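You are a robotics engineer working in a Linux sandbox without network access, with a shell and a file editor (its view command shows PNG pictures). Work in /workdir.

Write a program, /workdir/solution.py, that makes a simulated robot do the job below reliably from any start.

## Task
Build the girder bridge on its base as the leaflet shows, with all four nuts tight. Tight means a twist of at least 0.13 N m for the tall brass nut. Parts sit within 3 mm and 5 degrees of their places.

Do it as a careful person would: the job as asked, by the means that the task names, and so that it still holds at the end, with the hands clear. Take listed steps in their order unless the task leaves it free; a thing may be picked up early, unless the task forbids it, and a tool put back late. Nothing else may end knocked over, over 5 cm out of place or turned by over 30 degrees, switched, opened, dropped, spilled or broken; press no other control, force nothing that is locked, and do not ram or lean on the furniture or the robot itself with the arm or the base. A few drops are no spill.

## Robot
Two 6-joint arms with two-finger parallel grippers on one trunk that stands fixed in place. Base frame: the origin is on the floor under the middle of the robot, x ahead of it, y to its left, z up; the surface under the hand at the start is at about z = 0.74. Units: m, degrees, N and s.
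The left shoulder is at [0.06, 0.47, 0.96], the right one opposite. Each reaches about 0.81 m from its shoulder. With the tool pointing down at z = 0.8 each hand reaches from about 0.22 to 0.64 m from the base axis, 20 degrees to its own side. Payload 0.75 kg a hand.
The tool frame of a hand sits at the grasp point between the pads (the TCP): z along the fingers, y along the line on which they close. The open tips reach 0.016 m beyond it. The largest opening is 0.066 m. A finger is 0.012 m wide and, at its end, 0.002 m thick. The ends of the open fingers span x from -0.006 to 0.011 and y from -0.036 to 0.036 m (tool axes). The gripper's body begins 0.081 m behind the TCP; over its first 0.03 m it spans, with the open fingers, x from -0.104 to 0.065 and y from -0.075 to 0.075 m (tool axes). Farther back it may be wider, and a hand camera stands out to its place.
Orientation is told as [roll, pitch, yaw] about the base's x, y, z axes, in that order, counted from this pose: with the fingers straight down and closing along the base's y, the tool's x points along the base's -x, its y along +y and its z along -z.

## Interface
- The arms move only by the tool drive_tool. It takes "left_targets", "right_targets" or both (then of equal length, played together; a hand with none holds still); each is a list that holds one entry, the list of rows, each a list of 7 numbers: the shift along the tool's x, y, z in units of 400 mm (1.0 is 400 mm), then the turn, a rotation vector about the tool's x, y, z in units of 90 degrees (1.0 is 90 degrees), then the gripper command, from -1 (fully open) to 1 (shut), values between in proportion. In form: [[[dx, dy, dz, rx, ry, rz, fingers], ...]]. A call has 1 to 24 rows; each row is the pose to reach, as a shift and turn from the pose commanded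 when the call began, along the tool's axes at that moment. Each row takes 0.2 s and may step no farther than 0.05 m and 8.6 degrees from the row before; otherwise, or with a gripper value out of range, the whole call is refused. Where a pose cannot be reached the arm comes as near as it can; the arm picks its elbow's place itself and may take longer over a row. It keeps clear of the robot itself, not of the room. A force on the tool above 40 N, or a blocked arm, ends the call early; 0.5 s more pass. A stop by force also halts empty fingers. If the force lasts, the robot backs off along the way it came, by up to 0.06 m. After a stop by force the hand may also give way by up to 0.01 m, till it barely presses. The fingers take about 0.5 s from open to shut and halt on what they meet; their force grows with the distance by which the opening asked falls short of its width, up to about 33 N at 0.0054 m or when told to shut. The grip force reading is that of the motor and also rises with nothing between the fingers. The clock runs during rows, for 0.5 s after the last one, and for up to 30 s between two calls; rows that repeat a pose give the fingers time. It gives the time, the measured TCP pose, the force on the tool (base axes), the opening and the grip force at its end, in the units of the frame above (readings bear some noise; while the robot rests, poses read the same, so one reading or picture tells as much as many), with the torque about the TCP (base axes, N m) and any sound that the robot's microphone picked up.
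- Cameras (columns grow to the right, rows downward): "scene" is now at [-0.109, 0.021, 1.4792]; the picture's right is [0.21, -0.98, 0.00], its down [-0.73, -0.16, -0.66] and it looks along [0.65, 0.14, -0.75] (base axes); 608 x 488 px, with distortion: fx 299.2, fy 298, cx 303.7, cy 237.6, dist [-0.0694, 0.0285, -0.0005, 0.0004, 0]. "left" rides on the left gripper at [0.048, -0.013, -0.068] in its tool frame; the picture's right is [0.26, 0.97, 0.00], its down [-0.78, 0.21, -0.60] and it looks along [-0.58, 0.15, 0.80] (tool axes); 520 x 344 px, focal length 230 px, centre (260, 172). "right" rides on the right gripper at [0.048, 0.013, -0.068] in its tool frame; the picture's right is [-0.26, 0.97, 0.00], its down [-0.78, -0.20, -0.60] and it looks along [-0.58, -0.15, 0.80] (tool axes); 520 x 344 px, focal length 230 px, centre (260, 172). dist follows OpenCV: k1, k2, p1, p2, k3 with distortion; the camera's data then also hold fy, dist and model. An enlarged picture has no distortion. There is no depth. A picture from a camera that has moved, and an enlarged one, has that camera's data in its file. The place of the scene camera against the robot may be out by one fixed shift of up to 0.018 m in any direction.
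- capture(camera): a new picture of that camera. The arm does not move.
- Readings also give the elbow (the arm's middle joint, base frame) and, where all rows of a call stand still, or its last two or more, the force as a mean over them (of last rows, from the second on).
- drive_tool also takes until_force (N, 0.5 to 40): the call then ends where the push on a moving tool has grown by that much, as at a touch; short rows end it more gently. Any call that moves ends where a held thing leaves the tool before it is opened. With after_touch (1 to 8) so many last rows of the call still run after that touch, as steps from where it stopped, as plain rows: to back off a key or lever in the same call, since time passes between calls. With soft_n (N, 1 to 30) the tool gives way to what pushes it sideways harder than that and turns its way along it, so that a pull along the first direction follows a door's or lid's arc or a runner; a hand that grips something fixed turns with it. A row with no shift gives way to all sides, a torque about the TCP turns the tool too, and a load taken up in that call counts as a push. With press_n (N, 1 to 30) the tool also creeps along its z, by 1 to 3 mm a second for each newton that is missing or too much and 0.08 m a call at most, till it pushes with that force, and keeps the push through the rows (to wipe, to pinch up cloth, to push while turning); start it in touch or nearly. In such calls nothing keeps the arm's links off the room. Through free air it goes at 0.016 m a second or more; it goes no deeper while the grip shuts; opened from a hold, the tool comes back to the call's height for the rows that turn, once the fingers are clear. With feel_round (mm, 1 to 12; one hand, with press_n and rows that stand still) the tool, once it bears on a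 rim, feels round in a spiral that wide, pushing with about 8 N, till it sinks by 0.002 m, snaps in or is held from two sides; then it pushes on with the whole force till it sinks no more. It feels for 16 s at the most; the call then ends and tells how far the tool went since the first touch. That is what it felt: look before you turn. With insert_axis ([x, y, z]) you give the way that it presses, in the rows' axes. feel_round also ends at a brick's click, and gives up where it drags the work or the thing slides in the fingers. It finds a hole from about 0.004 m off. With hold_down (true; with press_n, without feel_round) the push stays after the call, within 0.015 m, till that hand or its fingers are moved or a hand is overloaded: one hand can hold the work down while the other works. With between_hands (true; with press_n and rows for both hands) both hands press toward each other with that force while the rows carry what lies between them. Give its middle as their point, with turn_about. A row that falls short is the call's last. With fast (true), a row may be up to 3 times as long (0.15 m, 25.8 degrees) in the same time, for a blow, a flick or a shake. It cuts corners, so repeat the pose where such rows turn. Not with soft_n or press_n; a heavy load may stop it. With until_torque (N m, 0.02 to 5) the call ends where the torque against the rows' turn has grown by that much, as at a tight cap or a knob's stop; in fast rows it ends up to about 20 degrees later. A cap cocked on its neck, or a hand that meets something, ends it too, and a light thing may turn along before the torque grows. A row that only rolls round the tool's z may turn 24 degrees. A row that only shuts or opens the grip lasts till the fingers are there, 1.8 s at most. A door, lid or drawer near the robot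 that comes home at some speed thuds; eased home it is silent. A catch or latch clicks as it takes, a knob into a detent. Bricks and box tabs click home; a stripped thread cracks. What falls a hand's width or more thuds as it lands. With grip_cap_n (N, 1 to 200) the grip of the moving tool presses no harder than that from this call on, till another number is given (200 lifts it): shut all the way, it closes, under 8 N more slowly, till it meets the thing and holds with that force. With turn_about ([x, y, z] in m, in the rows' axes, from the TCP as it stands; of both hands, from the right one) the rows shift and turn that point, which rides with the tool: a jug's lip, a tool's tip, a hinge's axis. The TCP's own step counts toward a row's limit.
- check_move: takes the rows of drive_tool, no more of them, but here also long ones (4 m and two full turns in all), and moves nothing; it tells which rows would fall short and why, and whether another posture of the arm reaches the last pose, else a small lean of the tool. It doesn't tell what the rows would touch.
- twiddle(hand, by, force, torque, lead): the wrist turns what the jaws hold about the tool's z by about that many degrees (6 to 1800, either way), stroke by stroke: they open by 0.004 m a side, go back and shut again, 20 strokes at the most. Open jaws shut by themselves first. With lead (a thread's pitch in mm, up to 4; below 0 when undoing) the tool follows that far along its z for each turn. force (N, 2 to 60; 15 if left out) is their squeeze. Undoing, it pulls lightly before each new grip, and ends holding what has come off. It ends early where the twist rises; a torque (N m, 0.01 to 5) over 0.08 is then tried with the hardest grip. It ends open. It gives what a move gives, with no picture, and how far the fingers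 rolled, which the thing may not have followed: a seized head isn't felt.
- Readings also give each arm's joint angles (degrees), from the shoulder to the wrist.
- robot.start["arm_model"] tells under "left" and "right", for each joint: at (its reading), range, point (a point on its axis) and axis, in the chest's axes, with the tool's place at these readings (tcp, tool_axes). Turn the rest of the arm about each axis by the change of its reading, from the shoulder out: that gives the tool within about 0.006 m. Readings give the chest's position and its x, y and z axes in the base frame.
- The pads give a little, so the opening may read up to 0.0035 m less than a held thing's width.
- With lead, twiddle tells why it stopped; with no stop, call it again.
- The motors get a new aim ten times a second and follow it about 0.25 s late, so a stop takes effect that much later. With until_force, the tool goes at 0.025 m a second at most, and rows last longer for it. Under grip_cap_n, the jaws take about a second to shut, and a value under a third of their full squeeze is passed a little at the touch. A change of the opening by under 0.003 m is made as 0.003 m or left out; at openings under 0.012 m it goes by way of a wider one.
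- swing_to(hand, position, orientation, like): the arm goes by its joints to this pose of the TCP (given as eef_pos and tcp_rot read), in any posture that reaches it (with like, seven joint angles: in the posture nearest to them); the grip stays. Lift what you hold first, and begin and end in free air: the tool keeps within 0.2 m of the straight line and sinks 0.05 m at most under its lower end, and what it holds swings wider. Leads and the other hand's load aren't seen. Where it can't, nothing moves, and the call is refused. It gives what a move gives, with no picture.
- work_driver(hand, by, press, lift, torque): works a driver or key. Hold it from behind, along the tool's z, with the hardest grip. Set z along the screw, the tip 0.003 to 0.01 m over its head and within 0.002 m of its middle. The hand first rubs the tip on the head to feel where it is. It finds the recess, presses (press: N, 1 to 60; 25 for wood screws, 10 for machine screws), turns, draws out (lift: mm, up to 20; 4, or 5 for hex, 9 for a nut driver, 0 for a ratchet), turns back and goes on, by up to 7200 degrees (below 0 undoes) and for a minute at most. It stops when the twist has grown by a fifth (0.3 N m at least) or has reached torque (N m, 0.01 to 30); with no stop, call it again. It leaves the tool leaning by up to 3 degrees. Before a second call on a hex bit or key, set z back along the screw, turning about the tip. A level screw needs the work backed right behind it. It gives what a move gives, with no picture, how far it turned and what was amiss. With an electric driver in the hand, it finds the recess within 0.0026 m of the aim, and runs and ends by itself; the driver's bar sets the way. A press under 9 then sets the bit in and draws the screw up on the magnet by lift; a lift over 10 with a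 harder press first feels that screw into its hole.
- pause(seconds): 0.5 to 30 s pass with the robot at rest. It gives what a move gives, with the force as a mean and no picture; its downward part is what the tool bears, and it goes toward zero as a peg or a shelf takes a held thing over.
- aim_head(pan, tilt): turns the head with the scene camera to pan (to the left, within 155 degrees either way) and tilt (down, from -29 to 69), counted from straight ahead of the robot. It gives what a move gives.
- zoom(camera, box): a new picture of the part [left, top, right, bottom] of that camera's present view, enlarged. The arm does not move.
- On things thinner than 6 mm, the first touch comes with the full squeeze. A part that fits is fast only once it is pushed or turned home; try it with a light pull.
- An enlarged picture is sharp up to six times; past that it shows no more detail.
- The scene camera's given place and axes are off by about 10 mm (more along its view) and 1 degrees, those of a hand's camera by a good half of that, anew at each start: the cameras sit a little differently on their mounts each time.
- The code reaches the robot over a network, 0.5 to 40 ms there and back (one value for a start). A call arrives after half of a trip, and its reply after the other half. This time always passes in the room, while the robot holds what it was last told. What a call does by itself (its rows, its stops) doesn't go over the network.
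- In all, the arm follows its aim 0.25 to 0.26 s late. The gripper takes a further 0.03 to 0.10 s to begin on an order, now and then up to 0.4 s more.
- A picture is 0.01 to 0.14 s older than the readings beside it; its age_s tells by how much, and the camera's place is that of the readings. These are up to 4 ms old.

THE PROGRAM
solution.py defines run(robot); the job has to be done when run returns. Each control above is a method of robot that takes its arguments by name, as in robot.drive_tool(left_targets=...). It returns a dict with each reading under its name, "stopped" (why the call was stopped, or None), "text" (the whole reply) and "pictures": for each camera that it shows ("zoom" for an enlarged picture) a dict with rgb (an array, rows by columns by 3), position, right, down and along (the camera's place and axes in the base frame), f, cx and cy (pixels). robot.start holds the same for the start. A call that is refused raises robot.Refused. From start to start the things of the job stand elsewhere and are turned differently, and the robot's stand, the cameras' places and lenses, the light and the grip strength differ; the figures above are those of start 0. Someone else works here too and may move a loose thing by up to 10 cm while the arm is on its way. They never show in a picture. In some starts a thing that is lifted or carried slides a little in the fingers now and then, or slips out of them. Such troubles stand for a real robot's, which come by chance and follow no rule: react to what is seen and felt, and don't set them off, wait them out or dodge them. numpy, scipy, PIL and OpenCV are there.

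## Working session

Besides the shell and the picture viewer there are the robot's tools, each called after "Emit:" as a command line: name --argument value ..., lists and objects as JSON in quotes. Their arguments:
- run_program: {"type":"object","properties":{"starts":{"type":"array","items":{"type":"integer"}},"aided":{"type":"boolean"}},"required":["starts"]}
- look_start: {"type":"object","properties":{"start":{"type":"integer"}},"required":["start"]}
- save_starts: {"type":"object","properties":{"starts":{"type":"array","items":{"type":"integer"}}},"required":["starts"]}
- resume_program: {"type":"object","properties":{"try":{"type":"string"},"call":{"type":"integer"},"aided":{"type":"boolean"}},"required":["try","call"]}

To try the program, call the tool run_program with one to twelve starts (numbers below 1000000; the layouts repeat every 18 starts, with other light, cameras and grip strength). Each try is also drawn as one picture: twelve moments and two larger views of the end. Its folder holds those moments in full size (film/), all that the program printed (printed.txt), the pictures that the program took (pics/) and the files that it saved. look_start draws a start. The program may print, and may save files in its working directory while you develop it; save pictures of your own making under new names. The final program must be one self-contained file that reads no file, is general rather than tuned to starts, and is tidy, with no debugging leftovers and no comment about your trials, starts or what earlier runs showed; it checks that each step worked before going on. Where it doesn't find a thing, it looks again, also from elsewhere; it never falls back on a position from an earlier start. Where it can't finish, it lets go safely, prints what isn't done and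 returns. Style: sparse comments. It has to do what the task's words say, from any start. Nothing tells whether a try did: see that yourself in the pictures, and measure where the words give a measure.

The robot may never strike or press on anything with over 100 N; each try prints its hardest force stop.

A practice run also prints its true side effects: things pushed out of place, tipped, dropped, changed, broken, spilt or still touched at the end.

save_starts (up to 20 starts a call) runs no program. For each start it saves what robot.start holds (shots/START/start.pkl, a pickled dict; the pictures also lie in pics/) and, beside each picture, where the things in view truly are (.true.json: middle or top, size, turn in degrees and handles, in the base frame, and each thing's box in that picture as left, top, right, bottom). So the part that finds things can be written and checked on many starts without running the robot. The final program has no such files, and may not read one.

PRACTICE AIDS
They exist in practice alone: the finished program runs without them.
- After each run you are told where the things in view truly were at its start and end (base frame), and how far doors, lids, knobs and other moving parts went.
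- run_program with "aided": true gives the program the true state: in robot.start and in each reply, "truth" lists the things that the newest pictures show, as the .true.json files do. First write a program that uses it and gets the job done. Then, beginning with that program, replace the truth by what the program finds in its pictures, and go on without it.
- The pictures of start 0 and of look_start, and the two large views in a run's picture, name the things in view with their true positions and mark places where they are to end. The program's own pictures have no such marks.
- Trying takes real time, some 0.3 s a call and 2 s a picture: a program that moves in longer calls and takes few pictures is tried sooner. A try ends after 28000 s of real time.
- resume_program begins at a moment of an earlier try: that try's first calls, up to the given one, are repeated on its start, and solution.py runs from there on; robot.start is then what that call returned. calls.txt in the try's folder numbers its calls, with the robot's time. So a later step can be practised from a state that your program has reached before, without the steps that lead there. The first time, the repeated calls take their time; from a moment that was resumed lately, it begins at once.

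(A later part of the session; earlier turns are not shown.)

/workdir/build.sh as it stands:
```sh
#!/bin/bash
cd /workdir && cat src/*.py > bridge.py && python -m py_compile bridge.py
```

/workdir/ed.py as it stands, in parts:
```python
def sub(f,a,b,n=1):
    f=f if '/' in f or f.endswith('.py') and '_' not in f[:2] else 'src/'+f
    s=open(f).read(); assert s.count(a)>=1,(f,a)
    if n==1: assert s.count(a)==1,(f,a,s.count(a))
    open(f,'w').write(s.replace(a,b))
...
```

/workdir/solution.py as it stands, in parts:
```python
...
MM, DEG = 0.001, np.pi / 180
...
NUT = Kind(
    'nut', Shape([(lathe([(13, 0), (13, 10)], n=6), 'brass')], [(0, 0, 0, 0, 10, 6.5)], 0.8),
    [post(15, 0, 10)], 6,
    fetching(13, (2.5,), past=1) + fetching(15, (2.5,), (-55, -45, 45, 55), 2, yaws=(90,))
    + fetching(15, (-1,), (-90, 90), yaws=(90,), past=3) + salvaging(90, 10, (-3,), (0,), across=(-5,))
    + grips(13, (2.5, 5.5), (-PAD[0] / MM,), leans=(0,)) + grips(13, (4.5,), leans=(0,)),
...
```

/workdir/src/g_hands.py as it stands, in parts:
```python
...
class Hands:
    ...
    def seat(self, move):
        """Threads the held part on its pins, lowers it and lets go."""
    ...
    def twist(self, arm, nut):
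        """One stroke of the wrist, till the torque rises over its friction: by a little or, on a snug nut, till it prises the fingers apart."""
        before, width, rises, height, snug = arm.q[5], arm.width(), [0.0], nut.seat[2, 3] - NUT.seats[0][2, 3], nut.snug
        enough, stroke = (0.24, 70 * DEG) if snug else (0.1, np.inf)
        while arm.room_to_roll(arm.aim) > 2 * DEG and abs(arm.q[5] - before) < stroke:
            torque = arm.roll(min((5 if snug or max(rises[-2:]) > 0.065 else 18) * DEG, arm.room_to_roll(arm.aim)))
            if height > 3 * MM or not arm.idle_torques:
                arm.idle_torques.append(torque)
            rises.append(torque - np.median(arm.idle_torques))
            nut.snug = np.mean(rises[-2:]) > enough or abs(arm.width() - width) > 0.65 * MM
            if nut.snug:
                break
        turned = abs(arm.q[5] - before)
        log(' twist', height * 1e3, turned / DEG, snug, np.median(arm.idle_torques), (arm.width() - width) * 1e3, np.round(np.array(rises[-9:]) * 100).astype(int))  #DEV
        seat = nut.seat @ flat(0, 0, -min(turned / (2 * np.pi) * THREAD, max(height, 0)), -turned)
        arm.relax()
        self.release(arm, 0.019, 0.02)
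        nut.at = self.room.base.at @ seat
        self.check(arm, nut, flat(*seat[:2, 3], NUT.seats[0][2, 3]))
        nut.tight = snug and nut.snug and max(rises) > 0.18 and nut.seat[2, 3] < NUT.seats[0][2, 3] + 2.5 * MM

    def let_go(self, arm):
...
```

```bash
cd /workdir && cat dev.py; ls runs | tail -30
```

```text
"""Dev harness: logging, overlays, checkpoints."""
import os,sys,pickle,time,json,builtins,traceback
import numpy as np,cv2
import bridge
from bridge import *
np.set_printoptions(precision=1,suppress=True,linewidth=200)
S=dict(calls=0,clock=0,pics=0,n=0,t0=time.process_time())
def fmt(a):
    if isinstance(a,np.ndarray) and a.shape==(6,): return str(a*np.r_[[1e3]*3,[1/DEG]*3]) if np.abs(a[:3]).max()<0.1 else str(a)
    if isinstance(a,(float,np.floating)): return f'{a:.2f}'
    if isinstance(a,tuple): return '('+' '.join(f'{v:.4f}' for v in a)+')'
    return str(a)
def log(*a):
    with open('log.txt','a') as f: print(f"[{S['calls']} {S['clock']:.0f}s o{S['n']}]",*map(fmt,a),file=f)
def describe(m):
    k=m.part.kind; g=k.grips[m.grip]
    return f"MOVE {k.name} {m.arm.name[0]} lean {k.leans[m.grip]:.0f} pad {apply(g,PAD)*1e3} c {m.cost:.1f}={m.pick.cost:.1f}+{m.put.cost:.1f} drop {m.put.drop*1e3:.0f} {m.pick.at[:2,3]*1e3}->{m.put.at[:3,3]*1e3} {'SEAT' if m.seat is not None else ''}"
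bridge.log=log; bridge.describe=describe
class Proxy:
    def __init__(s,r): s.r=r; s.start=r.start; s.Refused=r.Refused
    def __getattr__(s,n):
        f=getattr(s.r,n)
        def g(**k):
            r=f(**k); S['calls']+=1; S['clock']=r.get('clock',S['clock']); S['last']=r
            if n in('zoom','capture'):
                for k,p in r['pictures'].items():
                    os.makedirs('p',exist_ok=True); p['src']=os.path.abspath(f"p/{S['calls']}.png"); cv2.imwrite(p['src'],np.asarray(p['rgb'])[...,::-1],[16,1])
            extra=[l for l in r['text'].split('\n') if l and not l.startswith(('clock','left_','right_','chest','head pan','left joints','right joints'))]
            if n not in('zoom','capture') and (r.get('stopped') or extra): log('!!',n,r.get('stopped'),extra)
            return r
        return g
def overlay(views,bodies,screens,poses):
    ims=[]
    for pic,mount in views:
        cam=chain(poses,mount); im=np.clip(pic.rgb,0,255).astype(np.uint8)[...,::-1].copy()
        pl={n:chain(poses,l) for n,(s,l) in bodies.items()}
        bl=[(s,chain(poses,l),m) for s,l,m in screens]+[(bodies[n][0],T,-1e-4) for n,T in pl.items()]
        for n,(s,l) in bodies.items():
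            i,uv,nn,o=visible(pic,cam,s,pl[n],bl,spacing=5)
            for (u,v),oo in zip(uv,o): cv2.circle(im,(int(u*16),int(v*16)),12,(255,0,255) if oo else (255,255,0),-1,cv2.LINE_AA,4)
        ims.append(im)
    h=max(i.shape[0] for i in ims); return np.hstack([np.pad(i,((0,h-i.shape[0]),(0,0),(0,0))) for i in ims])
_fit=bridge.fit
def fit(views,bodies,screens,poses,free,search):
    r=_fit(views,bodies,screens,poses,free,search)
    if views[0][0].size[0]<700 and 'camera' not in free and S.get('draw',1):
        os.makedirs('o',exist_ok=True); S['n']+=1; cv2.imwrite(f"o/{S['n']}.jpg",overlay(views,bodies,screens,r[0]),[1,80])
        with open(f"o/{S['n']}.pkl",'wb') as f: F(f).dump((views,bodies,screens,poses,free,search))
    return r
bridge.fit=fit
_init=Picture.__init__
def init(s,data,grey=None): _init(s,data,grey); s.src=data.get('src'); s.data={k:v for k,v in data.items() if k!='rgb'}
Picture.__init__=init
class F(pickle.Pickler):
    def persistent_id(s,o):
        if isinstance(o,Picture): return ('pic',o.src,o.grey,o.data,{k:getattr(o,k) for k in ('cam','tool','q','blinds') if hasattr(o,k)})
        if isinstance(o,Kind): return ('kind',o.name)
        if isinstance(o,Shape):
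            for k in KINDS.values():
                if k.shape is o: return ('shape',k.name)
def loadfit(f):
    from PIL import Image
    class U(pickle.Unpickler):
        def persistent_load(s,p):
            if p[0]=='pic':
                pic=Picture(dict(p[3],rgb=np.array(Image.open(p[1]).convert('RGB'))),p[2]); pic.__dict__.update(p[4]); return pic
            return KINDS[p[1]] if p[0]=='kind' else KINDS[p[1]].shape
    return U(open(f,'rb')).load()
KINDS={k.name:k for k in KIT+(BASE,)}
class P(pickle.Pickler):
    def persistent_id(s,o): return 'robot' if isinstance(o,Proxy) else o.name if isinstance(o,Kind) else None
def save(job,tag=''):
    os.makedirs('ck',exist_ok=True); import gzip
    with gzip.open(f"ck/{S['calls']}.pkl",'wb',1) as f: P(f).dump(job)
    if not os.path.exists('ck/start.pkl'): pickle.dump(job.robot.start,open('ck/start.pkl','wb'))
    log('CHECKPOINT',tag,'cpu',time.process_time()-S['t0'])
def load(robot,run,call):
    import gzip
    class U(pickle.Unpickler):
        def persistent_load(s,p): return robot if p=='robot' else KINDS[p]
    robot.start=pickle.load(open(f'/workdir/runs/{run}/ck/start.pkl','rb')); S['calls']=call
    return U(gzip.open(f'/workdir/runs/{run}/ck/{call}.pkl')).load()
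def wake(job):
    r=job.robot.pause(seconds=0.5)
    for a in job.arms:
        p=a.parked; a.note(r); a.adrift=True; a.aim=a.q; a.parked=p and abs(r[a.name+'_eef_pos'][1])>0.4
bridge.save=save; bridge.traceback=traceback
import fcntl,ctypes,gc
_survey=Job.survey
def survey(s):
    with open('/tmp/survey.lock','w') as f:
        try: _survey(s)
        finally: gc.collect(); ctypes.CDLL('libc.so.6').malloc_trim(0)
Job.survey=survey
_step=Job.step
def step(s):
    ctypes.CDLL('libc.so.6').malloc_trim(0); return _step(s)
Job.step=step

Part.snug=False
033_start0
034_start1
034_start2
034_start3
034_start4
034_start5
034_start6
034_start7
034_start8
035_start1
042_start38
042_start40
042_start44
042_start45
042_start47
043_start40
043_start46
043_start47
043_start48
043_start49
043_start50
044_start36
044_start37
044_start46
044_start47
044_start51
044_start52
044_start53
044_start57
```

```bash
cd /workdir && sed -n 300,345p src/e_arm.py; grep -n "snug\|tight" src/d_room.py; grep -h "twist" runs/038_start*/log.txt 2>/dev/null | awk '{print}' | tail -30 | cut -c1-200
```

```text
    def room_to_roll(self, q):
        return 160 * DEG + self.side * q[..., 5]

    def roll(self, angle):
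        """Turns the tool about its own axis, clockwise as seen from above; gives the wrist's torque."""
        self.drive([self.aim - WRIST * self.side * angle])
        self.target = self.target @ flat(0, 0, 0, angle)
        return -self.tool()[:3, 2] @ self.reply[self.name + '_ft_torque']

    def relax(self):
        """Takes the strain off the arm by commanding the pose that it is in."""
        self.target = self.tool()
        self.drive(list(np.linspace(self.aim, self.q + self.bias + 0.4 * REVERSE, 4)[1:]))

    def stir(self, radius, yaw=0.0):
        """Works the tool round in a small circle, so that what it presses on a pin's tip can slip over it."""
        t = np.arange(9) * np.pi / 4
        way = pose(spin(2, yaw * np.sin(1.5 * t)) @ self.target[:3, :3], self.target[:3, 3] + radius * np.c_[np.cos(t), np.sin(t), 0 * t])
        self.drive(list(self.joints(np.array([*way, self.target])) + self.bias))

    def set_fingers(self, opening):
        self.drive([self.aim] * 2, opening)
        return self.width()

    def look(self, points=None, closest=4.0):
        """A picture from the hand: the whole view, or the part of it that holds these points."""
        if points is None:
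            data = self.robot.capture(camera=self.name)['pictures'][self.name]
        else:
            data = enlarge(self.robot, self.name, apply(inv(self.tool() @ self.mount), points), closest)
        pic = Picture(data, None if points is None else self.grey)
        pic.q = self.q = inverse(pic.told @ inv(self.told_mount), self.side)
        pic.cam = self.tool() @ self.mount
        return pic

    def mask(self, pic):
        """Makes a picture fit for use after the hand has moved on."""
        pic.cam, pic.blinds = self.tool(pic.q) @ self.mount, [(hand_shape(self.width()), inv(self.mount), 4 * MM)]
        return pic

    def screens(self):
        return [(hand_shape(self.width()), [self.tool()], 0), (FOREARM_SHAPE, [self.stand @ elbow(self.q + self.error[:6], self.side)], 0)]

    def viewpoints(self, spots, distances, tilts):
        """Safe postures from which the camera sees these spots beside the fingers."""
17:        self.snug = self.tight = self.hidden = False
```

```bash
cd /workdir && sed -n 8,24p src/d_room.py && python - <<'E'
from ed import *
sub('src/d_room.py', """        self.snug = self.tight = self.hidden = False
""", """        self.snug = self.tight = self.hidden = False
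        self.tightenings = 0
""")
sub('src/g_hands.py', """        nut.tight = snug and nut.snug and max(rises) > 0.18 and nut.seat[2, 3] < NUT.seats[0][2, 3] + 2.5 * MM
""", """        nut.tightenings += snug
        down = nut.seat[2, 3] < NUT.seats[0][2, 3] + 2.5 * MM
        nut.tight = snug and nut.snug and down and max(rises) > max(0.2 - 0.015 * nut.tightenings, 0.14)
""")
E
echo "Part.tightenings=0" >> dev.py; ./build.sh; cp full.py solution.py; df -h /workdir | tail -1; du -sh runs; free -m
```

```text
class Part:
    """A part at a pose in the room. `seat` is its pose on the base once it is seated; `near` a seat that it may have fallen into.

    A `hidden` part is one that the head's camera does not find; a `perched` one does not rest on a level surface;
    a `vague` one has turned up in a new place and wants a closer look.
    """

    def __init__(self, kind, at, near=None, seat=None, perched=False, vague=False):
        self.kind, self.at, self.seat, self.near, self.perched, self.vague = kind, at, seat, near, perched, vague
        self.snug = self.tight = self.hidden = False

    def middle(self):
        return apply(self.at, self.kind.shape.middle)

    def gap(self, points):
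        return self.kind.distance(apply(inv(self.at), points)).min()

/dev/vda        252G  7.6G   74G  10% /
6.1G	runs
               total        used        free      shared  buff/cache   available
Mem:            3984         348        3301          13         592        3636
Swap:              0           0           0
```

Emit:
run_program --starts '[55,56,58,59,60,61,62,63,66,67,68,75]'

```text
start 55: the program ran to its end; ended at 873 s after 772 calls; force stops 0; side effects: bridge girder0 on the floor; picture: runs/045_start55/film.png
truly, at the start (base frame, m): bridge base middle [0.543, -0.115, 0.798], turned -85.0 degrees; cream pier middle [0.573, 0.189, 0.758], turned -136.0 degrees; cream pier middle [0.627, 0.18, 0.758], turned -126.0 degrees; cream pier middle [0.63, 0.082, 0.758], turned -1.0 degrees; cream pier middle [0.665, 0.285, 0.758], turned 13.0 degrees; green cross girder middle [0.553, 0.096, 0.75], turned -144.0 degrees; green cross girder middle [0.397, 0.104, 0.75], turned 5.0 degrees; blue bridge deck middle [0.418, -0.07, 0.746], turned -88.0 degrees; red side truss middle [0.338, -0.086, 0.77], turned -90.0 degrees; red side truss middle [0.292, -0.135, 0.77], turned -92.0 degrees; yellow top tie middle [0.384, 0.287, 0.746], turned -43.0 degrees; yellow top tie middle [0.476, 0.195, 0.746], turned 152.0 degrees; yellow top tie middle [0.277, 0.286, 0.746], turned 102.0 degrees; yellow top tie middle [0.507, 0.293, 0.746], turned 44.0 degrees; tall brass nut middle [0.506, -0.341, 0.745], turned -105.0 degrees; tall brass nut middle [0.65, -0.357, 0.745], turned -58.0 degrees
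truly, at the end (base frame, m): bridge base middle [0.543, -0.116, 0.798], turned -85.0 degrees; cream pier middle [0.515, -0.22, 0.774], turned 166.0 degrees; cream pier middle [0.591, -0.214, 0.774], turned -158.0 degrees; cream pier middle [0.572, -0.012, 0.774], turned -31.0 degrees; cream pier middle [0.496, -0.019, 0.774], turned -22.0 degrees; green cross girder middle [0.534, -0.015, 0.792], turned 5.0 degrees; blue bridge deck middle [0.418, -0.07, 0.746], turned -88.0 degrees; red side truss middle [0.338, -0.086, 0.77], turned -90.0 degrees; red side truss middle [0.292, -0.135, 0.77], turned -92.0 degrees; yellow top tie middle [0.384, 0.287, 0.746], turned -43.0 degrees; yellow top tie middle [0.476, 0.195, 0.746], turned 152.0 degrees; yellow top tie middle [0.277, 0.286, 0.746], turned 102.0 degrees; yellow top tie middle [0.507, 0.293, 0.746], turned 44.0 degrees; tall brass nut middle [0.506, -0.341, 0.745], turned -105.0 degrees; tall brass nut middle [0.65, -0.357, 0.745], turned -58.0 degrees; tall brass nut middle [0.599, -0.335, 0.745], turned 54.0 degrees
Setback: the girder has slipped out of the fingers.
Setback: no girder is to be found.
Setback: no girder is to be found.
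Setback: no girder is to be found.
Setback: no girder is to be found.
Setback: no girder is to be found.
Setback: no girder is to be found.
Setback: no girder is to be found.
Setback: no girder is to be found.
Setback: no girder is to be found.
Setback: no girder is to be found.
Setback: no girder is to be found.
Not done: 1 girder(s) not in place; 1 deck(s) not in place; 2 truss(s) not in place; 4 tie(s) not in place; 4 nut(s) not in place.

start 56: the program ran to its end; ended at 2763 s after 2104 calls; force stops 0; side effects: none; picture: runs/045_start56/film.png
truly, at the start (base frame, m): bridge base middle [0.53, 0.003, 0.798], turned -86.0 degrees; cream pier middle [0.507, 0.34, 0.758], turned 27.0 degrees; cream pier middle [0.712, 0.279, 0.758], turned -150.0 degrees; cream pier middle [0.555, 0.358, 0.758], turned 76.0 degrees; cream pier middle [0.616, 0.174, 0.758], turned -89.0 degrees; green cross girder middle [0.543, 0.25, 0.75], turned 169.0 degrees; green cross girder middle [0.314, 0.324, 0.75], turned 79.0 degrees; blue bridge deck middle [0.413, 0.025, 0.746], turned -90.0 degrees; red side truss middle [0.35, -0.029, 0.77], turned -91.0 degrees; red side truss middle [0.294, -0.033, 0.77], turned 77.0 degrees; yellow top tie middle [0.722, 0.353, 0.746], turned -152.0 degrees; yellow top tie middle [0.392, 0.217, 0.746], turned -120.0 degrees; yellow top tie middle [0.374, 0.376, 0.746], turned 82.0 degrees; yellow top tie middle [0.439, 0.338, 0.746], turned -82.0 degrees; tall brass nut middle [0.613, -0.219, 0.745], turned 134.0 degrees; tall brass nut middle [0.589, -0.176, 0.745], turned -55.0 degrees
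truly, at the end (base frame, m): bridge base middle [0.538, 0.013, 0.798], turned -85.0 degrees; cream pier middle [0.491, 0.111, 0.774], turned -3.0 degrees; cream pier middle [0.508, -0.092, 0.774], turned -176.0 degrees; cream pier middle [0.567, 0.117, 0.774], turned 58.0 degrees; green cross girder middle [0.529, 0.114, 0.792], turned -175.0 degrees; green cross girder middle [0.546, -0.088, 0.792], turned 5.0 degrees; blue bridge deck middle [0.537, 0.013, 0.799], turned -85.0 degrees; red side truss middle [0.5, 0.009, 0.824], turned -85.0 degrees; red side truss middle [0.576, 0.016, 0.824], turned 95.0 degrees; yellow top tie middle [0.547, -0.089, 0.851], turned -175.0 degrees; yellow top tie middle [0.54, -0.021, 0.851], turned 5.0 degrees; yellow top tie middle [0.535, 0.047, 0.851], turned -175.0 degrees; yellow top tie middle [0.529, 0.114, 0.851], turned 5.0 degrees; tall brass nut middle [0.567, 0.117, 0.852], turned 176.0 degrees; tall brass nut middle [0.491, 0.111, 0.852], turned 58.0 degrees; cross screwdriver middle [0.413, 0.47, 0.755], turned 0.0 degrees
Setback: the tie has slipped out of the fingers.
The bridge is built and its four nuts are tight.

start 58: the program ran to its end; ended at 2633 s after 1996 calls; force stops 0; side effects: none; picture: runs/045_start58/film.png
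truly, at the start (base frame, m): bridge base middle [0.526, -0.085, 0.798], turned -88.0 degrees; cream pier middle [0.443, 0.324, 0.758], turned 146.0 degrees; cream pier middle [0.635, 0.165, 0.758], turned 15.0 degrees; cream pier middle [0.596, 0.115, 0.758], turned -149.0 degrees; cream pier middle [0.595, 0.232, 0.758], turned 56.0 degrees; green cross girder middle [0.314, 0.052, 0.75], turned 165.0 degrees; green cross girder middle [0.356, 0.122, 0.75], turned 10.0 degrees; blue bridge deck middle [0.413, -0.048, 0.746], turned -90.0 degrees; red side truss middle [0.342, -0.123, 0.77], turned -86.0 degrees; red side truss middle [0.281, -0.199, 0.77], turned -92.0 degrees; yellow top tie middle [0.31, 0.28, 0.746], turned 25.0 degrees; yellow top tie middle [0.52, 0.163, 0.746], turned 71.0 degrees; yellow top tie middle [0.406, 0.212, 0.746], turned -84.0 degrees; yellow top tie middle [0.457, 0.214, 0.746], turned -104.0 degrees; tall brass nut middle [0.63, -0.168, 0.745], turned -59.0 degrees; tall brass nut middle [0.632, -0.114, 0.745], turned -174.0 degrees
truly, at the end (base frame, m): bridge base middle [0.503, -0.089, 0.798], turned -86.0 degrees; cream pier middle [0.533, 0.015, 0.774], turned -43.0 degrees; cream pier middle [0.473, -0.193, 0.774], turned 149.0 degrees; cream pier middle [0.458, 0.009, 0.774], turned 20.0 degrees; green cross girder middle [0.51, -0.19, 0.792], turned -176.0 degrees; green cross girder middle [0.495, 0.012, 0.792], turned -176.0 degrees; blue bridge deck middle [0.502, -0.089, 0.799], turned -86.0 degrees; red side truss middle [0.541, -0.086, 0.824], turned 94.0 degrees; red side truss middle [0.465, -0.092, 0.824], turned -86.0 degrees; yellow top tie middle [0.5, -0.055, 0.851], turned -176.0 degrees; yellow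 top tie middle [0.511, -0.191, 0.851], turned -176.0 degrees; yellow top tie middle [0.495, 0.012, 0.851], turned 4.0 degrees; yellow top tie middle [0.505, -0.123, 0.851], turned 4.0 degrees; tall brass nut middle [0.533, 0.015, 0.852], turned 118.0 degrees; tall brass nut middle [0.549, -0.187, 0.852], turned 59.0 degrees; tall brass nut middle [0.457, 0.009, 0.852], turned 1.0 degrees
The bridge is built and its four nuts are tight.

start 59: the program ran to its end; ended at 2642 s after 2013 calls; force stops 0; side effects: none; picture: runs/045_start59/film.png
truly, at the start (base frame, m): bridge base middle [0.528, -0.025, 0.798], turned -90.0 degrees; cream pier middle [0.661, 0.278, 0.758], turned 22.0 degrees; cream pier middle [0.653, -0.042, 0.758], turned -174.0 degrees; cream pier middle [0.285, 0.135, 0.758], turned 174.0 degrees; cream pier middle [0.59, 0.27, 0.758], turned 177.0 degrees; green cross girder middle [0.591, 0.15, 0.75], turned 169.0 degrees; green cross girder middle [0.42, 0.143, 0.75], turned -2.0 degrees; blue bridge deck middle [0.414, -0.036, 0.746], turned -85.0 degrees; red side truss middle [0.348, -0.03, 0.77], turned -88.0 degrees; red side truss middle [0.302, -0.034, 0.77], turned -91.0 degrees; yellow top tie middle [0.326, 0.222, 0.746], turned -36.0 degrees; yellow top tie middle [0.314, 0.335, 0.746], turned -54.0 degrees; yellow top tie middle [0.458, 0.25, 0.746], turned -53.0 degrees; yellow top tie middle [0.669, 0.376, 0.746], turned 38.0 degrees; tall brass nut middle [0.56, -0.221, 0.745], turned -174.0 degrees; tall brass nut middle [0.517, -0.193, 0.745], turned -129.0 degrees
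truly, at the end (base frame, m): bridge base middle [0.51, -0.018, 0.798], turned -89.0 degrees; cream pier middle [0.547, 0.084, 0.774], turned -39.0 degrees; cream pier middle [0.473, -0.12, 0.774], turned 154.0 degrees; cream pier middle [0.471, 0.083, 0.774], turned 160.0 degrees; green cross girder middle [0.509, 0.084, 0.792], turned -179.0 degrees; green cross girder middle [0.511, -0.119, 0.792], turned -179.0 degrees; blue bridge deck middle [0.509, -0.017, 0.799], turned -89.0 degrees; red side truss middle [0.548, -0.018, 0.824], turned -89.0 degrees; red side truss middle [0.472, -0.019, 0.824], turned -89.0 degrees; yellow top tie middle [0.509, 0.084, 0.851], turned 1.0 degrees; yellow top tie middle [0.51, -0.052, 0.851], turned -179.0 degrees; yellow top tie middle [0.51, 0.015, 0.851], turned 1.0 degrees; yellow top tie middle [0.512, -0.12, 0.851], turned -179.0 degrees; tall brass nut middle [0.471, 0.083, 0.852], turned -62.0 degrees; cross screwdriver middle [0.413, 0.42, 0.755], turned 0.0 degrees; screw stand middle [0.398, 0.545, 0.745], turned -90.0 degrees
Setback: the tie is not where it was.
The bridge is built and its four nuts are tight.

start 60: the program ran to its end; ended at 2449 s after 1938 calls; force stops 0; side effects: none; picture: runs/045_start60/film.png
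truly, at the start (base frame, m): bridge base middle [0.528, 0.075, 0.798], turned -90.0 degrees; cream pier middle [0.634, 0.145, 0.758], turned -102.0 degrees; cream pier middle [0.501, 0.334, 0.758], turned 171.0 degrees; cream pier middle [0.634, 0.24, 0.758], turned 43.0 degrees; cream pier middle [0.579, 0.259, 0.758], turned 35.0 degrees; green cross girder middle [0.384, 0.251, 0.75], turned -5.0 degrees; green cross girder middle [0.722, 0.425, 0.75], turned 123.0 degrees; blue bridge deck middle [0.42, 0.08, 0.746], turned -89.0 degrees; red side truss middle [0.34, 0.057, 0.77], turned -90.0 degrees; red side truss middle [0.288, 0.084, 0.77], turned -84.0 degrees; yellow top tie middle [0.413, 0.373, 0.746], turned -103.0 degrees; yellow top tie middle [0.32, 0.347, 0.746], turned -114.0 degrees; yellow top tie middle [0.599, 0.345, 0.746], turned -62.0 degrees; yellow top tie middle [0.396, 0.459, 0.746], turned 4.0 degrees; tall brass nut middle [0.585, -0.205, 0.745], turned -128.0 degrees; tall brass nut middle [0.569, -0.122, 0.745], turned -180.0 degrees
truly, at the end (base frame, m): bridge base middle [0.533, 0.09, 0.798], turned -88.0 degrees; cream pier middle [0.574, -0.011, 0.774], turned -91.0 degrees; cream pier middle [0.493, 0.19, 0.774], turned 174.0 degrees; cream pier middle [0.499, -0.013, 0.774], turned 45.0 degrees; cream pier middle [0.569, 0.192, 0.774], turned 28.0 degrees; green cross girder middle [0.53, 0.191, 0.792], turned 2.0 degrees; green cross girder middle [0.536, -0.012, 0.792], turned -178.0 degrees; blue bridge deck middle [0.533, 0.09, 0.799], turned -88.0 degrees; red side truss middle [0.572, 0.09, 0.824], turned -88.0 degrees; red side truss middle [0.496, 0.088, 0.824], turned -88.0 degrees; yellow top tie middle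 [0.532, 0.123, 0.851], turned -179.0 degrees; yellow top tie middle [0.534, 0.056, 0.851], turned -178.0 degrees; yellow top tie middle [0.531, 0.191, 0.851], turned 2.0 degrees; yellow top tie middle [0.537, -0.012, 0.851], turned 2.0 degrees; tall brass nut middle [0.493, 0.19, 0.852], turned -2.0 degrees; tall brass nut middle [0.574, -0.011, 0.852], turned 116.0 degrees
The bridge is built and its four nuts are tight.

start 61: the program ran to its end; ended at 2955 s after 2245 calls; force stops 0; side effects: none; picture: runs/045_start61/film.png
truly, at the start (base frame, m): bridge base middle [0.565, -0.08, 0.798], turned -90.0 degrees; cream pier middle [0.664, -0.044, 0.758], turned 57.0 degrees; cream pier middle [0.355, 0.037, 0.758], turned -165.0 degrees; cream pier middle [0.668, 0.219, 0.758], turned -24.0 degrees; cream pier middle [0.598, 0.269, 0.758], turned 62.0 degrees; green cross girder middle [0.569, 0.123, 0.75], turned -127.0 degrees; green cross girder middle [0.706, 0.313, 0.75], turned -91.0 degrees; blue bridge deck middle [0.453, -0.175, 0.746], turned -92.0 degrees; red side truss middle [0.387, -0.148, 0.77], turned -88.0 degrees; red side truss middle [0.334, -0.117, 0.77], turned -85.0 degrees; yellow top tie middle [0.34, 0.151, 0.746], turned 97.0 degrees; yellow top tie middle [0.472, 0.22, 0.746], turned -77.0 degrees; yellow top tie middle [0.387, 0.259, 0.746], turned 158.0 degrees; yellow top tie middle [0.438, 0.025, 0.746], turned 19.0 degrees; tall brass nut middle [0.654, -0.101, 0.745], turned -144.0 degrees; tall brass nut middle [0.594, -0.25, 0.745], turned 69.0 degrees
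truly, at the end (base frame, m): bridge base middle [0.563, -0.083, 0.798], turned -88.0 degrees; cream pier middle [0.528, -0.186, 0.774], turned 169.0 degrees; cream pier middle [0.521, 0.017, 0.774], turned -43.0 degrees; cream pier middle [0.597, 0.02, 0.774], turned -66.0 degrees; green cross girder middle [0.566, -0.184, 0.792], turned -178.0 degrees; green cross girder middle [0.559, 0.019, 0.792], turned 2.0 degrees; blue bridge deck middle [0.562, -0.082, 0.799], turned 92.0 degrees; red side truss middle [0.601, -0.082, 0.824], turned -88.0 degrees; red side truss middle [0.524, -0.084, 0.824], turned -88.0 degrees; yellow top tie middle [0.564, -0.116, 0.851], turned 2.0 degrees; yellow top tie middle [0.559, 0.018, 0.851], turned 2.0 degrees; yellow top tie middle [0.566, -0.185, 0.851], turned 2.0 degrees; yellow top tie middle [0.561, -0.049, 0.851], turned 2.0 degrees; tall brass nut middle [0.521, 0.018, 0.852], turned -8.0 degrees; tall brass nut middle [0.597, 0.02, 0.852], turned -66.0 degrees; engine frame middle [0.403, 0.635, 0.785], turned -90.0 degrees
Setback: the deck has slipped out of the fingers.
Setback: the nut is not where it was.
The bridge is built and its four nuts are tight.

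start 62: the program ran to its end; ended at 2659 s after 2046 calls; force stops 0; side effects: none; picture: runs/045_start62/film.png
truly, at the start (base frame, m): bridge base middle [0.528, -0.025, 0.798], turned -90.0 degrees; cream pier middle [0.656, 0.227, 0.758], turned 11.0 degrees; cream pier middle [0.686, 0.291, 0.758], turned 19.0 degrees; cream pier middle [0.371, 0.26, 0.758], turned 129.0 degrees; cream pier middle [0.615, 0.053, 0.758], turned 88.0 degrees; green cross girder middle [0.568, 0.17, 0.75], turned 142.0 degrees; green cross girder middle [0.391, 0.189, 0.75], turned 8.0 degrees; blue bridge deck middle [0.426, -0.024, 0.746], turned -90.0 degrees; red side truss middle [0.346, 0.009, 0.77], turned -86.0 degrees; red side truss middle [0.282, 0.006, 0.77], turned -92.0 degrees; yellow top tie middle [0.296, 0.258, 0.746], turned -102.0 degrees; yellow top tie middle [0.391, 0.328, 0.746], turned 147.0 degrees; yellow top tie middle [0.617, 0.316, 0.746], turned -134.0 degrees; yellow top tie middle [0.502, 0.28, 0.746], turned 158.0 degrees; tall brass nut middle [0.516, -0.268, 0.745], turned 167.0 degrees; tall brass nut middle [0.578, -0.254, 0.745], turned -109.0 degrees
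truly, at the end (base frame, m): bridge base middle [0.512, -0.008, 0.798], turned -91.0 degrees; cream pier middle [0.552, 0.093, 0.774], turned -59.0 degrees; cream pier middle [0.472, -0.109, 0.774], turned -74.0 degrees; cream pier middle [0.476, 0.094, 0.774], turned 115.0 degrees; green cross girder middle [0.513, 0.094, 0.792], turned 179.0 degrees; green cross girder middle [0.509, -0.109, 0.792], turned -1.0 degrees; blue bridge deck middle [0.511, -0.008, 0.799], turned -91.0 degrees; red side truss middle [0.55, -0.009, 0.824], turned -91.0 degrees; red side truss middle [0.474, -0.007, 0.824], turned -91.0 degrees; yellow top tie middle [0.51, -0.109, 0.851], turned 179.0 degrees; yellow top tie middle [0.511, -0.042, 0.851], turned -1.0 degrees; yellow top tie middle [0.512, 0.025, 0.851], turned 179.0 degrees; yellow top tie middle [0.514, 0.093, 0.851], turned 179.0 degrees; tall brass nut middle [0.472, -0.109, 0.852], turned -68.0 degrees; tall brass nut middle [0.548, -0.11, 0.852], turned -10.0 degrees; tall brass nut middle [0.552, 0.093, 0.852], turned -126.0 degrees
Setback: the pier has slipped out of the fingers.
Setback: the girder has slipped out of the fingers.
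The bridge is built and its four nuts are tight.

start 63: the program ran to its end; ended at 2678 s after 2075 calls; force stops 0; side effects: none; picture: runs/045_start63/film.png
truly, at the start (base frame, m): bridge base middle [0.522, -0.066, 0.798], turned -89.0 degrees; cream pier middle [0.393, 0.207, 0.758], turned -170.0 degrees; cream pier middle [0.626, 0.155, 0.758], turned 146.0 degrees; cream pier middle [0.589, 0.1, 0.758], turned -72.0 degrees; cream pier middle [0.684, 0.343, 0.758], turned 100.0 degrees; green cross girder middle [0.473, 0.283, 0.75], turned -92.0 degrees; green cross girder middle [0.457, 0.109, 0.75], turned 9.0 degrees; blue bridge deck middle [0.413, -0.075, 0.746], turned -90.0 degrees; red side truss middle [0.345, -0.137, 0.77], turned -95.0 degrees; red side truss middle [0.277, -0.078, 0.77], turned -90.0 degrees; yellow top tie middle [0.297, 0.198, 0.746], turned -74.0 degrees; yellow top tie middle [0.479, 0.182, 0.746], turned 173.0 degrees; yellow top tie middle [0.336, 0.298, 0.746], turned 161.0 degrees; yellow top tie middle [0.329, 0.089, 0.746], turned -15.0 degrees; tall brass nut middle [0.575, -0.257, 0.745], turned 62.0 degrees; tall brass nut middle [0.634, -0.075, 0.745], turned -35.0 degrees
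truly, at the end (base frame, m): bridge base middle [0.445, -0.048, 0.798], turned -88.0 degrees; cream pier middle [0.41, -0.15, 0.774], turned 154.0 degrees; cream pier middle [0.487, -0.148, 0.774], turned 113.0 degrees; cream pier middle [0.48, 0.055, 0.774], turned -110.0 degrees; cream pier middle [0.404, 0.053, 0.774], turned 74.0 degrees; green cross girder middle [0.442, 0.054, 0.792], turned -178.0 degrees; green cross girder middle [0.448, -0.149, 0.792], turned 2.0 degrees; blue bridge deck middle [0.445, -0.047, 0.799], turned -88.0 degrees; red side truss middle [0.483, -0.047, 0.824], turned 92.0 degrees; red side truss middle [0.407, -0.049, 0.824], turned -88.0 degrees; yellow top tie middle [0.447, -0.081, 0.851], turned -178.0 degrees; yellow top tie middle [0.448, -0.149, 0.851], turned -178.0 degrees; yellow top tie middle [0.442, 0.054, 0.851], turned -178.0 degrees; yellow top tie middle [0.445, -0.013, 0.851], turned 2.0 degrees; tall brass nut middle [0.41, -0.15, 0.852], turned 175.0 degrees; tall brass nut middle [0.404, 0.053, 0.852], turned 54.0 degrees
Setback: there is no way to move a nut on.
Setback: there is no way to move a nut on.
Setback: there is no way to move a nut on.
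Setback: there is no way to move a nut on.
Setback: there is no way to move a nut on.
Setback: there is no way to move a nut on.
Setback: there is no way to move a nut on.
Setback: there is no way to move a nut on.
Setback: there is no way to move a nut on.
Setback: there is no way to move a nut on.
Setback: there is no way to move a nut on.
Setback: there is no way to move a nut on.
Not done: 1 nut(s) not in place; the base not back in its place.

start 66: the program ran to its end; ended at 2638 s after 1990 calls; force stops 0; side effects: none; picture: runs/045_start66/film.png
truly, at the start (base frame, m): bridge base middle [0.546, -0.087, 0.798], turned -90.0 degrees; cream pier middle [0.303, 0.201, 0.758], turned -104.0 degrees; cream pier middle [0.543, 0.189, 0.758], turned 81.0 degrees; cream pier middle [0.316, 0.291, 0.758], turned 4.0 degrees; cream pier middle [0.442, 0.205, 0.758], turned 151.0 degrees; green cross girder middle [0.587, 0.112, 0.75], turned 2.0 degrees; green cross girder middle [0.443, 0.12, 0.75], turned 179.0 degrees; blue bridge deck middle [0.423, -0.048, 0.746], turned -87.0 degrees; red side truss middle [0.359, -0.116, 0.77], turned -94.0 degrees; red side truss middle [0.306, -0.069, 0.77], turned -88.0 degrees; yellow top tie middle [0.342, 0.106, 0.746], turned -76.0 degrees; yellow top tie middle [0.358, 0.248, 0.746], turned -96.0 degrees; yellow top tie middle [0.726, 0.238, 0.746], turned 104.0 degrees; yellow top tie middle [0.534, 0.293, 0.746], turned 51.0 degrees; tall brass nut middle [0.531, -0.266, 0.745], turned 59.0 degrees; tall brass nut middle [0.632, -0.181, 0.745], turned 165.0 degrees
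truly, at the end (base frame, m): bridge base middle [0.532, -0.089, 0.798], turned -88.0 degrees; cream pier middle [0.491, 0.011, 0.774], turned 56.0 degrees; cream pier middle [0.567, 0.014, 0.774], turned 170.0 degrees; cream pier middle [0.498, -0.192, 0.774], turned 125.0 degrees; green cross girder middle [0.535, -0.19, 0.792], turned 2.0 degrees; green cross girder middle [0.528, 0.013, 0.792], turned -178.0 degrees; blue bridge deck middle [0.531, -0.088, 0.799], turned -88.0 degrees; red side truss middle [0.57, -0.088, 0.824], turned -88.0 degrees; red side truss middle [0.494, -0.09, 0.824], turned -88.0 degrees; yellow top tie middle [0.533, -0.122, 0.851], turned 2.0 degrees; yellow top tie middle [0.528, 0.013, 0.851], turned 1.0 degrees; yellow top tie middle [0.536, -0.19, 0.851], turned 2.0 degrees; yellow top tie middle [0.531, -0.055, 0.851], turned 2.0 degrees; tall brass nut middle [0.573, -0.189, 0.852], turned 107.0 degrees; tall brass nut middle [0.497, -0.192, 0.852], turned 175.0 degrees; tall brass nut middle [0.567, 0.014, 0.852], turned 111.0 degrees
Setback: the deck has slipped out of the fingers.
The bridge is built and its four nuts are tight.

start 67: the program ran to its end; ended at 2557 s after 1974 calls; force stops 0; side effects: none; picture: runs/045_start67/film.png
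truly, at the start (base frame, m): bridge base middle [0.518, 0.025, 0.798], turned -91.0 degrees; cream pier middle [0.605, 0.315, 0.758], turned 18.0 degrees; cream pier middle [0.611, 0.251, 0.758], turned -64.0 degrees; cream pier middle [0.688, 0.316, 0.758], turned 111.0 degrees; cream pier middle [0.619, 0.066, 0.758], turned -42.0 degrees; green cross girder middle [0.516, 0.257, 0.75], turned -41.0 degrees; green cross girder middle [0.39, 0.249, 0.75], turned 30.0 degrees; blue bridge deck middle [0.406, -0.005, 0.746], turned -86.0 degrees; red side truss middle [0.339, 0.026, 0.77], turned -93.0 degrees; red side truss middle [0.282, 0.067, 0.77], turned -93.0 degrees; yellow top tie middle [0.288, 0.253, 0.746], turned -84.0 degrees; yellow top tie middle [0.409, 0.355, 0.746], turned -174.0 degrees; yellow top tie middle [0.409, 0.415, 0.746], turned 0.0 degrees; yellow top tie middle [0.644, 0.425, 0.746], turned 34.0 degrees; tall brass nut middle [0.574, -0.19, 0.745], turned -108.0 degrees; tall brass nut middle [0.488, -0.23, 0.745], turned 108.0 degrees
truly, at the end (base frame, m): bridge base middle [0.511, 0.024, 0.798], turned -92.0 degrees; cream pier middle [0.477, 0.127, 0.774], turned -20.0 degrees; cream pier middle [0.471, -0.076, 0.774], turned 72.0 degrees; cream pier middle [0.547, -0.078, 0.774], turned 3.0 degrees; green cross girder middle [0.514, 0.126, 0.792], turned -2.0 degrees; green cross girder middle [0.508, -0.077, 0.792], turned 178.0 degrees; blue bridge deck middle [0.51, 0.025, 0.799], turned -92.0 degrees; red side truss middle [0.55, 0.023, 0.824], turned -92.0 degrees; red side truss middle [0.473, 0.025, 0.824], turned -92.0 degrees; yellow top tie middle [0.514, 0.126, 0.851], turned -2.0 degrees; yellow top tie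 middle [0.509, -0.078, 0.851], turned -2.0 degrees; yellow top tie middle [0.51, -0.009, 0.851], turned 178.0 degrees; yellow top tie middle [0.512, 0.058, 0.851], turned -2.0 degrees; tall brass nut middle [0.552, 0.125, 0.852], turned 107.0 degrees; tall brass nut middle [0.476, 0.127, 0.852], turned 48.0 degrees; tall brass nut middle [0.47, -0.076, 0.852], turned -132.0 degrees
Setback: the right arm was stopped: out of reach.
The bridge is built and its four nuts are tight.

start 68: the program ran to its end; ended at 2522 s after 1952 calls; force stops 0; side effects: none; picture: runs/045_start68/film.png
truly, at the start (base frame, m): bridge base middle [0.574, 0.043, 0.798], turned -87.0 degrees; cream pier middle [0.631, 0.267, 0.758], turned 139.0 degrees; cream pier middle [0.557, 0.34, 0.758], turned -86.0 degrees; cream pier middle [0.573, 0.445, 0.758], turned -178.0 degrees; cream pier middle [0.744, 0.306, 0.758], turned -160.0 degrees; green cross girder middle [0.505, 0.241, 0.75], turned 17.0 degrees; green cross girder middle [0.349, 0.195, 0.75], turned 170.0 degrees; blue bridge deck middle [0.435, 0.028, 0.746], turned -80.0 degrees; red side truss middle [0.342, 0.013, 0.77], turned -90.0 degrees; red side truss middle [0.303, -0.014, 0.77], turned 93.0 degrees; yellow top tie middle [0.29, 0.302, 0.746], turned -100.0 degrees; yellow top tie middle [0.495, 0.411, 0.746], turned -175.0 degrees; yellow top tie middle [0.426, 0.315, 0.746], turned -19.0 degrees; yellow top tie middle [0.316, 0.411, 0.746], turned -18.0 degrees; tall brass nut middle [0.577, -0.208, 0.745], turned 133.0 degrees; tall brass nut middle [0.513, -0.259, 0.745], turned 130.0 degrees
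truly, at the end (base frame, m): bridge base middle [0.578, 0.026, 0.798], turned -87.0 degrees; cream pier middle [0.612, 0.129, 0.774], turned 89.0 degrees; cream pier middle [0.536, 0.126, 0.774], turned -107.0 degrees; cream pier middle [0.544, -0.077, 0.774], turned -179.0 degrees; green cross girder middle [0.573, 0.127, 0.792], turned 3.0 degrees; green cross girder middle [0.582, -0.076, 0.792], turned 3.0 degrees; blue bridge deck middle [0.577, 0.026, 0.799], turned -87.0 degrees; red side truss middle [0.616, 0.028, 0.824], turned -87.0 degrees; red side truss middle [0.54, 0.024, 0.824], turned 93.0 degrees; yellow top tie middle [0.583, -0.076, 0.851], turned -178.0 degrees; yellow top tie middle [0.576, 0.059, 0.851], turned -177.0 degrees; yellow top tie middle [0.573, 0.127, 0.851], turned 3.0 degrees; yellow top tie middle [0.579, -0.009, 0.851], turned -177.0 degrees; tall brass nut middle [0.544, -0.077, 0.852], turned -127.0 degrees; tall brass nut middle [0.62, -0.074, 0.852], turned -67.0 degrees; tall brass nut middle [0.535, 0.126, 0.852], turned 172.0 degrees
The bridge is built and its four nuts are tight.

start 75: the program ran to its end; ended at 2397 s after 1904 calls; force stops 0; side effects: none; picture: runs/045_start75/film.png
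truly, at the start (base frame, m): bridge base middle [0.519, -0.295, 0.798], turned -88.0 degrees; cream pier middle [0.312, 0.099, 0.758], turned -18.0 degrees; cream pier middle [0.515, 0.086, 0.758], turned -169.0 degrees; cream pier middle [0.685, 0.135, 0.758], turned 159.0 degrees; cream pier middle [0.536, -0.043, 0.758], turned -101.0 degrees; green cross girder middle [0.566, -0.099, 0.75], turned -173.0 degrees; green cross girder middle [0.604, 0.057, 0.75], turned -3.0 degrees; blue bridge deck middle [0.413, -0.275, 0.746], turned -90.0 degrees; red side truss middle [0.356, -0.275, 0.77], turned -87.0 degrees; red side truss middle [0.318, -0.253, 0.77], turned -90.0 degrees; yellow top tie middle [0.307, -0.062, 0.746], turned -88.0 degrees; yellow top tie middle [0.41, -0.094, 0.746], turned -159.0 degrees; yellow top tie middle [0.395, 0.098, 0.746], turned -13.0 degrees; yellow top tie middle [0.433, -0.002, 0.746], turned -83.0 degrees; tall brass nut middle [0.6, -0.534, 0.745], turned -149.0 degrees; tall brass nut middle [0.634, -0.364, 0.745], turned 18.0 degrees
truly, at the end (base frame, m): bridge base middle [0.503, -0.297, 0.798], turned -88.0 degrees; cream pier middle [0.462, -0.197, 0.774], turned -56.0 degrees; cream pier middle [0.538, -0.194, 0.774], turned -140.0 degrees; cream pier middle [0.545, -0.397, 0.774], turned 144.0 degrees; cream pier middle [0.469, -0.4, 0.774], turned -117.0 degrees; green cross girder middle [0.507, -0.399, 0.792], turned 2.0 degrees; green cross girder middle [0.499, -0.196, 0.792], turned -178.0 degrees; blue bridge deck middle [0.503, -0.297, 0.799], turned -88.0 degrees; red side truss middle [0.541, -0.296, 0.824], turned -88.0 degrees; red side truss middle [0.466, -0.298, 0.824], turned -88.0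 degrees; yellow top tie middle [0.505, -0.331, 0.851], turned -178.0 degrees; yellow top tie middle [0.507, -0.399, 0.851], turned -178.0 degrees; yellow top tie middle [0.5, -0.196, 0.851], turned -178.0 degrees; yellow top tie middle [0.502, -0.263, 0.851], turned -178.0 degrees; tall brass nut middle [0.469, -0.4, 0.852], turned -5.0 degrees; tall brass nut middle [0.538, -0.194, 0.852], turned 172.0 degrees
Setback: the nut is not where it was.
The bridge is built and its four nuts are tight.
```

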